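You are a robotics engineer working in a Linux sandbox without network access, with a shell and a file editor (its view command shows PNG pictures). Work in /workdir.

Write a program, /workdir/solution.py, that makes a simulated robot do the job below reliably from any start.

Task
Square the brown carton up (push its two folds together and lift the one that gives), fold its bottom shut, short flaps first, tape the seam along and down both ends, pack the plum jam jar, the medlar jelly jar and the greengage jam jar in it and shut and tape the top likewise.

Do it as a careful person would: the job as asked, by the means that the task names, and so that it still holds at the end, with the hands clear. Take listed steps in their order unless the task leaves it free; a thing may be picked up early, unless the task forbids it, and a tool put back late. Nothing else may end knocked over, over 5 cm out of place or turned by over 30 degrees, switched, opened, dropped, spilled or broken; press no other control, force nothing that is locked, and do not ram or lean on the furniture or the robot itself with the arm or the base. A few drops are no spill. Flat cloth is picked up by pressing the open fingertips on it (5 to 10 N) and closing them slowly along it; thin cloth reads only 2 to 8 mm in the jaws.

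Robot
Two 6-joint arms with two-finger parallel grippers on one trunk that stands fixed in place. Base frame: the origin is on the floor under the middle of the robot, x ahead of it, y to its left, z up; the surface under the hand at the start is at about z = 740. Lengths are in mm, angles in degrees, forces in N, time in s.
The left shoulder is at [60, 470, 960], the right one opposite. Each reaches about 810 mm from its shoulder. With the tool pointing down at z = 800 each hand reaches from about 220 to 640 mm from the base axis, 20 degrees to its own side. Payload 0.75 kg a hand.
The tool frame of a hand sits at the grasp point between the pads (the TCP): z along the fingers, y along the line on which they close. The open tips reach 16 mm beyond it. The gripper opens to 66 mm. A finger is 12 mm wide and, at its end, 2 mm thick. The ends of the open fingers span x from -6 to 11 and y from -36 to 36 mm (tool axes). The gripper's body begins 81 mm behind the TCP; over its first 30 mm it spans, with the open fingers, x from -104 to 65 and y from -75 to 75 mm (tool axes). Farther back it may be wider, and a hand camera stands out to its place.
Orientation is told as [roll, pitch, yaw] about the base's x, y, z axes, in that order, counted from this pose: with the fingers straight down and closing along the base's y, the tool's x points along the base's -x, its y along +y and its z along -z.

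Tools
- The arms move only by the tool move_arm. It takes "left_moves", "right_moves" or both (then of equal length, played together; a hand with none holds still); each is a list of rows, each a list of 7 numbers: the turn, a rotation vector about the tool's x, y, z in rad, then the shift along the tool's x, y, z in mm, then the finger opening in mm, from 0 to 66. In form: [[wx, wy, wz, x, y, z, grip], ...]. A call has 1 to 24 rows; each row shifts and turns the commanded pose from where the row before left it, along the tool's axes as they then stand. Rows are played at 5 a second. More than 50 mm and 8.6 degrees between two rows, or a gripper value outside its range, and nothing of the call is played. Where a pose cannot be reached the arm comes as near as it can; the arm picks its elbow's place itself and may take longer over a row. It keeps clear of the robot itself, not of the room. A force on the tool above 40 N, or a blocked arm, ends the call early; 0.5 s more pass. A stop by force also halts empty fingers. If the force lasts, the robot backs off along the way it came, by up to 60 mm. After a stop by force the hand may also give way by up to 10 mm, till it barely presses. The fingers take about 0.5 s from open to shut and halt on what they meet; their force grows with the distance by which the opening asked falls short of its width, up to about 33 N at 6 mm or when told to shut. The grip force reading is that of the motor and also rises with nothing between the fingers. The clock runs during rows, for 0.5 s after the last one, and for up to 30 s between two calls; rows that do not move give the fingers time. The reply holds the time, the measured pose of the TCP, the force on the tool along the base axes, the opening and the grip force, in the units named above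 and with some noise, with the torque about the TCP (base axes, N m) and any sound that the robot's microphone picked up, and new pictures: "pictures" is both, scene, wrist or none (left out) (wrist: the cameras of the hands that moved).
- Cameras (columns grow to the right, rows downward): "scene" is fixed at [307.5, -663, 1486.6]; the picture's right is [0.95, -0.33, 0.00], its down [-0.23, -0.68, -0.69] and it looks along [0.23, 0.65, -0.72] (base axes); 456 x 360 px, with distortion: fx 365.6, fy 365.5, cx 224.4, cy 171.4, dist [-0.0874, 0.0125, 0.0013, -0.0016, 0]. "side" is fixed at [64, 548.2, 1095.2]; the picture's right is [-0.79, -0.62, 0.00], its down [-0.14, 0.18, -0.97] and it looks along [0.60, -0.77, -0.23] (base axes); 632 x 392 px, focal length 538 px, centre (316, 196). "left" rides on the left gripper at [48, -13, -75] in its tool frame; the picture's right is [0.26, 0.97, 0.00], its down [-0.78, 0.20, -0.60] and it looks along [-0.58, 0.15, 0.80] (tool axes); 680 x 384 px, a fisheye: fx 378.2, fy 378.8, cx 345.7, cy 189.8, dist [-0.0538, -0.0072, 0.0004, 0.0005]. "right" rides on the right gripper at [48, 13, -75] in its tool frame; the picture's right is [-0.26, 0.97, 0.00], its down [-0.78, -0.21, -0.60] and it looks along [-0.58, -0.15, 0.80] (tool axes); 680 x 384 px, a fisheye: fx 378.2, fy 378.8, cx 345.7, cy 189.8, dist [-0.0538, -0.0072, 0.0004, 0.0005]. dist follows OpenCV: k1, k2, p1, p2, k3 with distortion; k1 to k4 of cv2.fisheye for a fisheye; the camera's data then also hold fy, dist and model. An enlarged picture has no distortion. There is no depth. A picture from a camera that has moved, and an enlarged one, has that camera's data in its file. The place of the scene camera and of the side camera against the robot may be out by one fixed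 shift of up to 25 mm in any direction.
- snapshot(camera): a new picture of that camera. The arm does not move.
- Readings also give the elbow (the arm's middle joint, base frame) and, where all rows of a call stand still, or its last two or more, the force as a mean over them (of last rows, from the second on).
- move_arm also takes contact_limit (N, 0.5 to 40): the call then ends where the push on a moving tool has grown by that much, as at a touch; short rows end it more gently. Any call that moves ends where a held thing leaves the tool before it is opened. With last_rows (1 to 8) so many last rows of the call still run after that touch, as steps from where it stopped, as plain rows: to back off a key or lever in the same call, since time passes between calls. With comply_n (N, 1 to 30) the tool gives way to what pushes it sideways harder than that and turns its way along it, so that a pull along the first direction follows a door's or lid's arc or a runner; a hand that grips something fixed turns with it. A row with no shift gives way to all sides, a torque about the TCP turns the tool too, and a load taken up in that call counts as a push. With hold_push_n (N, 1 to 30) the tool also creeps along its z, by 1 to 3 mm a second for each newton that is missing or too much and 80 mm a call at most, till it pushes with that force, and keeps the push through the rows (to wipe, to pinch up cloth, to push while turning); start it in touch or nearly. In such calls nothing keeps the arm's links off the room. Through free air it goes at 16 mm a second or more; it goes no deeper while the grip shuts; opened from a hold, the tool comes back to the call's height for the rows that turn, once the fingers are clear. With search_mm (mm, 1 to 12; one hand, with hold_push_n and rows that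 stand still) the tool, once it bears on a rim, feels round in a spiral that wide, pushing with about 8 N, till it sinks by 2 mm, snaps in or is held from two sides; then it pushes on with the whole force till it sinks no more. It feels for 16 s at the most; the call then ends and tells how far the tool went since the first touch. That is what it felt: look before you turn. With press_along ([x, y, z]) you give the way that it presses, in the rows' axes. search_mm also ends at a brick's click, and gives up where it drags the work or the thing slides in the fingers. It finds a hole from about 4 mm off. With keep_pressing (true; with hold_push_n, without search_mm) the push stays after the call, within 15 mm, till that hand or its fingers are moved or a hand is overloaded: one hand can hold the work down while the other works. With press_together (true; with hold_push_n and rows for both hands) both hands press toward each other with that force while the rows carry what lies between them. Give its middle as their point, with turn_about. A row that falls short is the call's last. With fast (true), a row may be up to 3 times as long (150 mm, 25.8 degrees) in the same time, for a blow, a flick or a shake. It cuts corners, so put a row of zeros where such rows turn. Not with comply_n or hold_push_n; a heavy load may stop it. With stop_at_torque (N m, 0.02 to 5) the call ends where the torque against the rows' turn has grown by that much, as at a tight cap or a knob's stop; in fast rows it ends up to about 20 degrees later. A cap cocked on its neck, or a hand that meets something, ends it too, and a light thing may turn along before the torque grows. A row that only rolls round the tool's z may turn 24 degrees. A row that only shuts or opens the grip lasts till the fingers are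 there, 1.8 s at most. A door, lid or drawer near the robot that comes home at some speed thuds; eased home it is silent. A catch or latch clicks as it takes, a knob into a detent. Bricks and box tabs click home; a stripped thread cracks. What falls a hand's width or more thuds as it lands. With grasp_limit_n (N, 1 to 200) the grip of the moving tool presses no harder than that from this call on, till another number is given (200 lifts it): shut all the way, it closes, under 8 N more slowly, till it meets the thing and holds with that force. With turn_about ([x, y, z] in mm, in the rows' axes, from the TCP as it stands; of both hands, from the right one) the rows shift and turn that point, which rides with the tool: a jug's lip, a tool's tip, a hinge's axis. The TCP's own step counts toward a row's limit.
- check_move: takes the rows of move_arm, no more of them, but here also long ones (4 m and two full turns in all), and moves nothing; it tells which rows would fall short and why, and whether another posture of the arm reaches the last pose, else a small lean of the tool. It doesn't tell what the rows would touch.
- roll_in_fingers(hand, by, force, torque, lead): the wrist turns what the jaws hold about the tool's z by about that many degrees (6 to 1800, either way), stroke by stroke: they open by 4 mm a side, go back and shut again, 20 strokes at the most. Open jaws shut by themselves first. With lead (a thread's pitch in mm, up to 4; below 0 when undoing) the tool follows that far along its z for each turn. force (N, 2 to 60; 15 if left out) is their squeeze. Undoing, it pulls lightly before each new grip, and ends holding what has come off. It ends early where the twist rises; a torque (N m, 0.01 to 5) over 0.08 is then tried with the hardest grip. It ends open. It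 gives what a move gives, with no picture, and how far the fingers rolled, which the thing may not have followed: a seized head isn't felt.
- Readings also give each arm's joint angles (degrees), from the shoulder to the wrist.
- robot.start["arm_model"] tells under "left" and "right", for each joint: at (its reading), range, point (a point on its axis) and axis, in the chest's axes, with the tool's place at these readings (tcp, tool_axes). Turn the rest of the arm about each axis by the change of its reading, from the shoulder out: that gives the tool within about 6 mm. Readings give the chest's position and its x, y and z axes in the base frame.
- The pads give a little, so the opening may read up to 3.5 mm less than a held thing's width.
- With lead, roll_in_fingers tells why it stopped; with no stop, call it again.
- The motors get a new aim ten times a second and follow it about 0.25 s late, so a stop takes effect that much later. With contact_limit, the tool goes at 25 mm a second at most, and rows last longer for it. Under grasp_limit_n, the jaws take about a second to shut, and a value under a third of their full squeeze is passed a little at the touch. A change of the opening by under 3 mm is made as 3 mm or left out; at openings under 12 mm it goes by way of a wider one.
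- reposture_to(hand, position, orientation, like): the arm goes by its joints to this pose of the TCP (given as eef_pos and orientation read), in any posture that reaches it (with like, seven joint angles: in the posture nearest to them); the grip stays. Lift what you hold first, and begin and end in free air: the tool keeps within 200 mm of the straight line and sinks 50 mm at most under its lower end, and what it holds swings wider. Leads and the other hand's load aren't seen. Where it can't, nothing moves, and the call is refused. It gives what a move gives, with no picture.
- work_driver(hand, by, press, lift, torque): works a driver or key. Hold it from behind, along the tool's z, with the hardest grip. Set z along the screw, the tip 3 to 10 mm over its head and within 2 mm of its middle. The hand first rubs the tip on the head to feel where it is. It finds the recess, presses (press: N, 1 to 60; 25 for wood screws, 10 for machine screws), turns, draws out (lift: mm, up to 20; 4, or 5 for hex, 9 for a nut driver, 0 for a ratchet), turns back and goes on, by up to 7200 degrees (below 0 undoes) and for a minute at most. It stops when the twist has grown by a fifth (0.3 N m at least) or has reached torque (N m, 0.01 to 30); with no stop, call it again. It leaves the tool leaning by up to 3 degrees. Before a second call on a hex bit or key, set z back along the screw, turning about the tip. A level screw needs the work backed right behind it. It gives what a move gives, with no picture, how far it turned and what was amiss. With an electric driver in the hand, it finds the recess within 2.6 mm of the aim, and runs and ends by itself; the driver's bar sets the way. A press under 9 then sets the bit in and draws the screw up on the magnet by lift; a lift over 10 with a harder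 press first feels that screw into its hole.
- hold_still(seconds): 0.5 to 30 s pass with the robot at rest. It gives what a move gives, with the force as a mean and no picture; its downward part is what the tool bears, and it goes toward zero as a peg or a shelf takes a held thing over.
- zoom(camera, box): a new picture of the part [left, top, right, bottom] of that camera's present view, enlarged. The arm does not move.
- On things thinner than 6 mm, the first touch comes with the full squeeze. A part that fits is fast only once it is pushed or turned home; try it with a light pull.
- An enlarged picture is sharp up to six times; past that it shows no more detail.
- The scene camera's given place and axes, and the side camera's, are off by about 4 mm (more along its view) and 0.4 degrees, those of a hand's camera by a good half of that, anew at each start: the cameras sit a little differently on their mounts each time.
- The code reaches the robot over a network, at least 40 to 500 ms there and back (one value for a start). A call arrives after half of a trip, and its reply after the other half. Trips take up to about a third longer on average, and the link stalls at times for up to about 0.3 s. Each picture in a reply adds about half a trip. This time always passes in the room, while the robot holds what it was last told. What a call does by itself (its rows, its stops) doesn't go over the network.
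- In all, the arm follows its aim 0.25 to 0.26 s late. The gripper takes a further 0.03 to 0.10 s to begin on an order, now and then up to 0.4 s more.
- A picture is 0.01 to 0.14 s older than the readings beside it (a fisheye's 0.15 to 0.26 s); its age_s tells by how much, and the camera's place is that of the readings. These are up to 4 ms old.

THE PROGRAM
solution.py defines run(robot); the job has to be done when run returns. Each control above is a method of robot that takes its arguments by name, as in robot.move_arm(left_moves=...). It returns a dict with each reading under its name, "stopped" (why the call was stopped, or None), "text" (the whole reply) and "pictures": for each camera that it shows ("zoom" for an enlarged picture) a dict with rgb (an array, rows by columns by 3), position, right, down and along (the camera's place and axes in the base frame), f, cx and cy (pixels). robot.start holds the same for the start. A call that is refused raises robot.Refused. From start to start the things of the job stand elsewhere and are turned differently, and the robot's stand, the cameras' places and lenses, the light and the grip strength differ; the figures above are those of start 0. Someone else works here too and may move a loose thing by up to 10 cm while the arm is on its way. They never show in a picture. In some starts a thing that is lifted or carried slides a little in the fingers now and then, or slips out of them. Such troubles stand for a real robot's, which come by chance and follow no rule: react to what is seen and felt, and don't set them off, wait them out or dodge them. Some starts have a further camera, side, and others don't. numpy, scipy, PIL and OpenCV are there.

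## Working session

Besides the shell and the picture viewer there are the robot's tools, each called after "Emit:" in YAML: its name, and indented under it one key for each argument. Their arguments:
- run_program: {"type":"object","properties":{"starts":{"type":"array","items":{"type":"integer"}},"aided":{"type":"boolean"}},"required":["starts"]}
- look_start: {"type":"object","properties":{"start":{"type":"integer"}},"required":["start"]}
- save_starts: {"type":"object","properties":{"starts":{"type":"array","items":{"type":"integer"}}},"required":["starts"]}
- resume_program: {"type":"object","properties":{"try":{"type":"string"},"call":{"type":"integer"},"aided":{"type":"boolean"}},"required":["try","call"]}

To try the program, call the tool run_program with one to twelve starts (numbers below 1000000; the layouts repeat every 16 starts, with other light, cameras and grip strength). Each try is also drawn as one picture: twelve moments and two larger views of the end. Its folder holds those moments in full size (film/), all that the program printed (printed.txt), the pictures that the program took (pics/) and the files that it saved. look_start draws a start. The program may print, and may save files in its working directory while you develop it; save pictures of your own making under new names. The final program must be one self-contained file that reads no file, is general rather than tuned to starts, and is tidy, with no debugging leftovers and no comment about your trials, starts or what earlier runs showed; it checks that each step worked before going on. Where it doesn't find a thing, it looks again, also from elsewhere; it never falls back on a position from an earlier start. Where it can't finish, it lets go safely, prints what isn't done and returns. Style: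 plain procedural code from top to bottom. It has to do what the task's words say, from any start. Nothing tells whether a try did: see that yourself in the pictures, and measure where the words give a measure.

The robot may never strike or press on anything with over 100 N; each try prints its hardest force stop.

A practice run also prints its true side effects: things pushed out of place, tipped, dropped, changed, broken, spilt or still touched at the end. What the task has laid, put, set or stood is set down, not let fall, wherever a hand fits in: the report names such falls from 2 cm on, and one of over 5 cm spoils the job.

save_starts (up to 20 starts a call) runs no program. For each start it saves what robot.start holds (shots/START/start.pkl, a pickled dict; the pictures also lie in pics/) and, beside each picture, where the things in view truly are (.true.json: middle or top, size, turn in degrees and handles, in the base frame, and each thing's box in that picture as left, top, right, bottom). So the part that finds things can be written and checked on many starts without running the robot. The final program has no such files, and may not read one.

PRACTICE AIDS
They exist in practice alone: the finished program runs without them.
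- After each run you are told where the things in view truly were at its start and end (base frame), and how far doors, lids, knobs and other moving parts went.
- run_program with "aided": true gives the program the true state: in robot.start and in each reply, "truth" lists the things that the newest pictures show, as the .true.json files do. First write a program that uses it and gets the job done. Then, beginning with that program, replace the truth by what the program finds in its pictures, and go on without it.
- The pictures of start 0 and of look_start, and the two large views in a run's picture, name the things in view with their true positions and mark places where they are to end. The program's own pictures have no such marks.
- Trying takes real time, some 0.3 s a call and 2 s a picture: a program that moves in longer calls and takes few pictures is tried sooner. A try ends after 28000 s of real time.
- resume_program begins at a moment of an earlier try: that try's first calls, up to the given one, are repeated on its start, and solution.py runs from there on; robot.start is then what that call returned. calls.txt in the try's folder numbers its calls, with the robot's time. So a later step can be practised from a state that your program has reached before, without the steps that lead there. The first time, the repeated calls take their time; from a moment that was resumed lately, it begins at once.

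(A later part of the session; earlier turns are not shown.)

```bash
cd /workdir && python3 dev/final.py && cmp solution.py runs/099_start1022/solution.py && echo SAME && wc -l solution.py && diff -r src /tmp/src_099 && echo SRC_SAME
```

```text
2356 lines; longest 150 ; unused ['_', 'run'] ; undefined []
SAME
2356 solution.py
SRC_SAME
```

```bash
cd /workdir && cmp solution.py runs/099_start1022/solution.py && echo SAME && python3 -m py_compile solution.py && echo COMPILES
echo '--- imports'; grep -nE '^(import|from) ' solution.py
echo '--- file access / aids / leftovers'; grep -nEi '\bopen\(|pickle|imread|imwrite|np\.load|np\.save|truth|aided|debug|TODO|trial|start [0-9]|run [0-9]|time\.sleep' solution.py
echo '--- prints'; grep -n 'print(' solution.py
```

```text
SAME
COMPILES
--- imports
6:from contextlib import suppress
7:from itertools import product
8:from types import SimpleNamespace
10:import cv2
11:import numpy as np
12:from scipy.optimize import least_squares
13:from scipy.spatial import ConvexHull
14:from scipy.spatial.transform import Rotation
--- file access / aids / leftovers
--- prints
2334:            print("Trouble: %s." % trouble)
2350:    print("Not done: %s." % ", ".join(words for words, _ in STEPS[done:]) if STEPS[done:] else "The carton is packed and taped.")
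2356:        print("The arms stay where they are: %s." % trouble)
```

```bash
cd /workdir && for d in runs/099_start*; do echo "== $d  $(date -u -r $d/printed.txt +%H:%M)  $(cmp -s solution.py $d/solution.py && echo same)"; cat $d/printed.txt | cut -c1-170; done; ls -d runs/10[0-9]_*
```

```text
== runs/099_start1010  06:42  same
The carton is packed and taped.
== runs/099_start1020  06:43  same
Trouble: the fingers have missed the jar.
Trouble: the jar has slipped out of the fingers.
The carton is packed and taped.
== runs/099_start1022  06:45  same
The carton is packed and taped.
== runs/099_start1023  06:45  same
The carton is packed and taped.
== runs/099_start1024  06:42  same
Trouble: the jar has slipped out of the fingers.
The carton is packed and taped.
== runs/099_start1025  06:34  same
Trouble: the roller does not stay on the near wall.
Trouble: the right arm was stopped on its way.
Trouble: a move is out of the arm's reach.
Trouble: a move is out of the arm's reach.
Trouble: a move is out of the arm's reach.
Trouble: a move is out of the arm's reach.
Trouble: a move is out of the arm's reach.
Trouble: a move is out of the arm's reach.
Not done: tape its bottom, lay the tape gun aside, pack the jars, fold its top shut, tape its top, put the tape gun back.
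The arms stay where they are: a move is out of the arm's reach.
== runs/099_start1026  06:42  same
The carton is packed and taped.
== runs/099_start1027  06:48  same
Trouble: the flaps are not folded.
The carton is packed and taped.
== runs/099_start1028  06:43  same
Trouble: the jar has slipped out of the fingers.
Trouble: the fingers have missed the jar.
The carton is packed and taped.
== runs/099_start1029  06:46  same
The carton is packed and taped.
== runs/099_start1030  06:42  same
The carton is packed and taped.
== runs/099_start1031  06:46  same
The carton is packed and taped.
runs/101_start1025
runs/102_start1025
```

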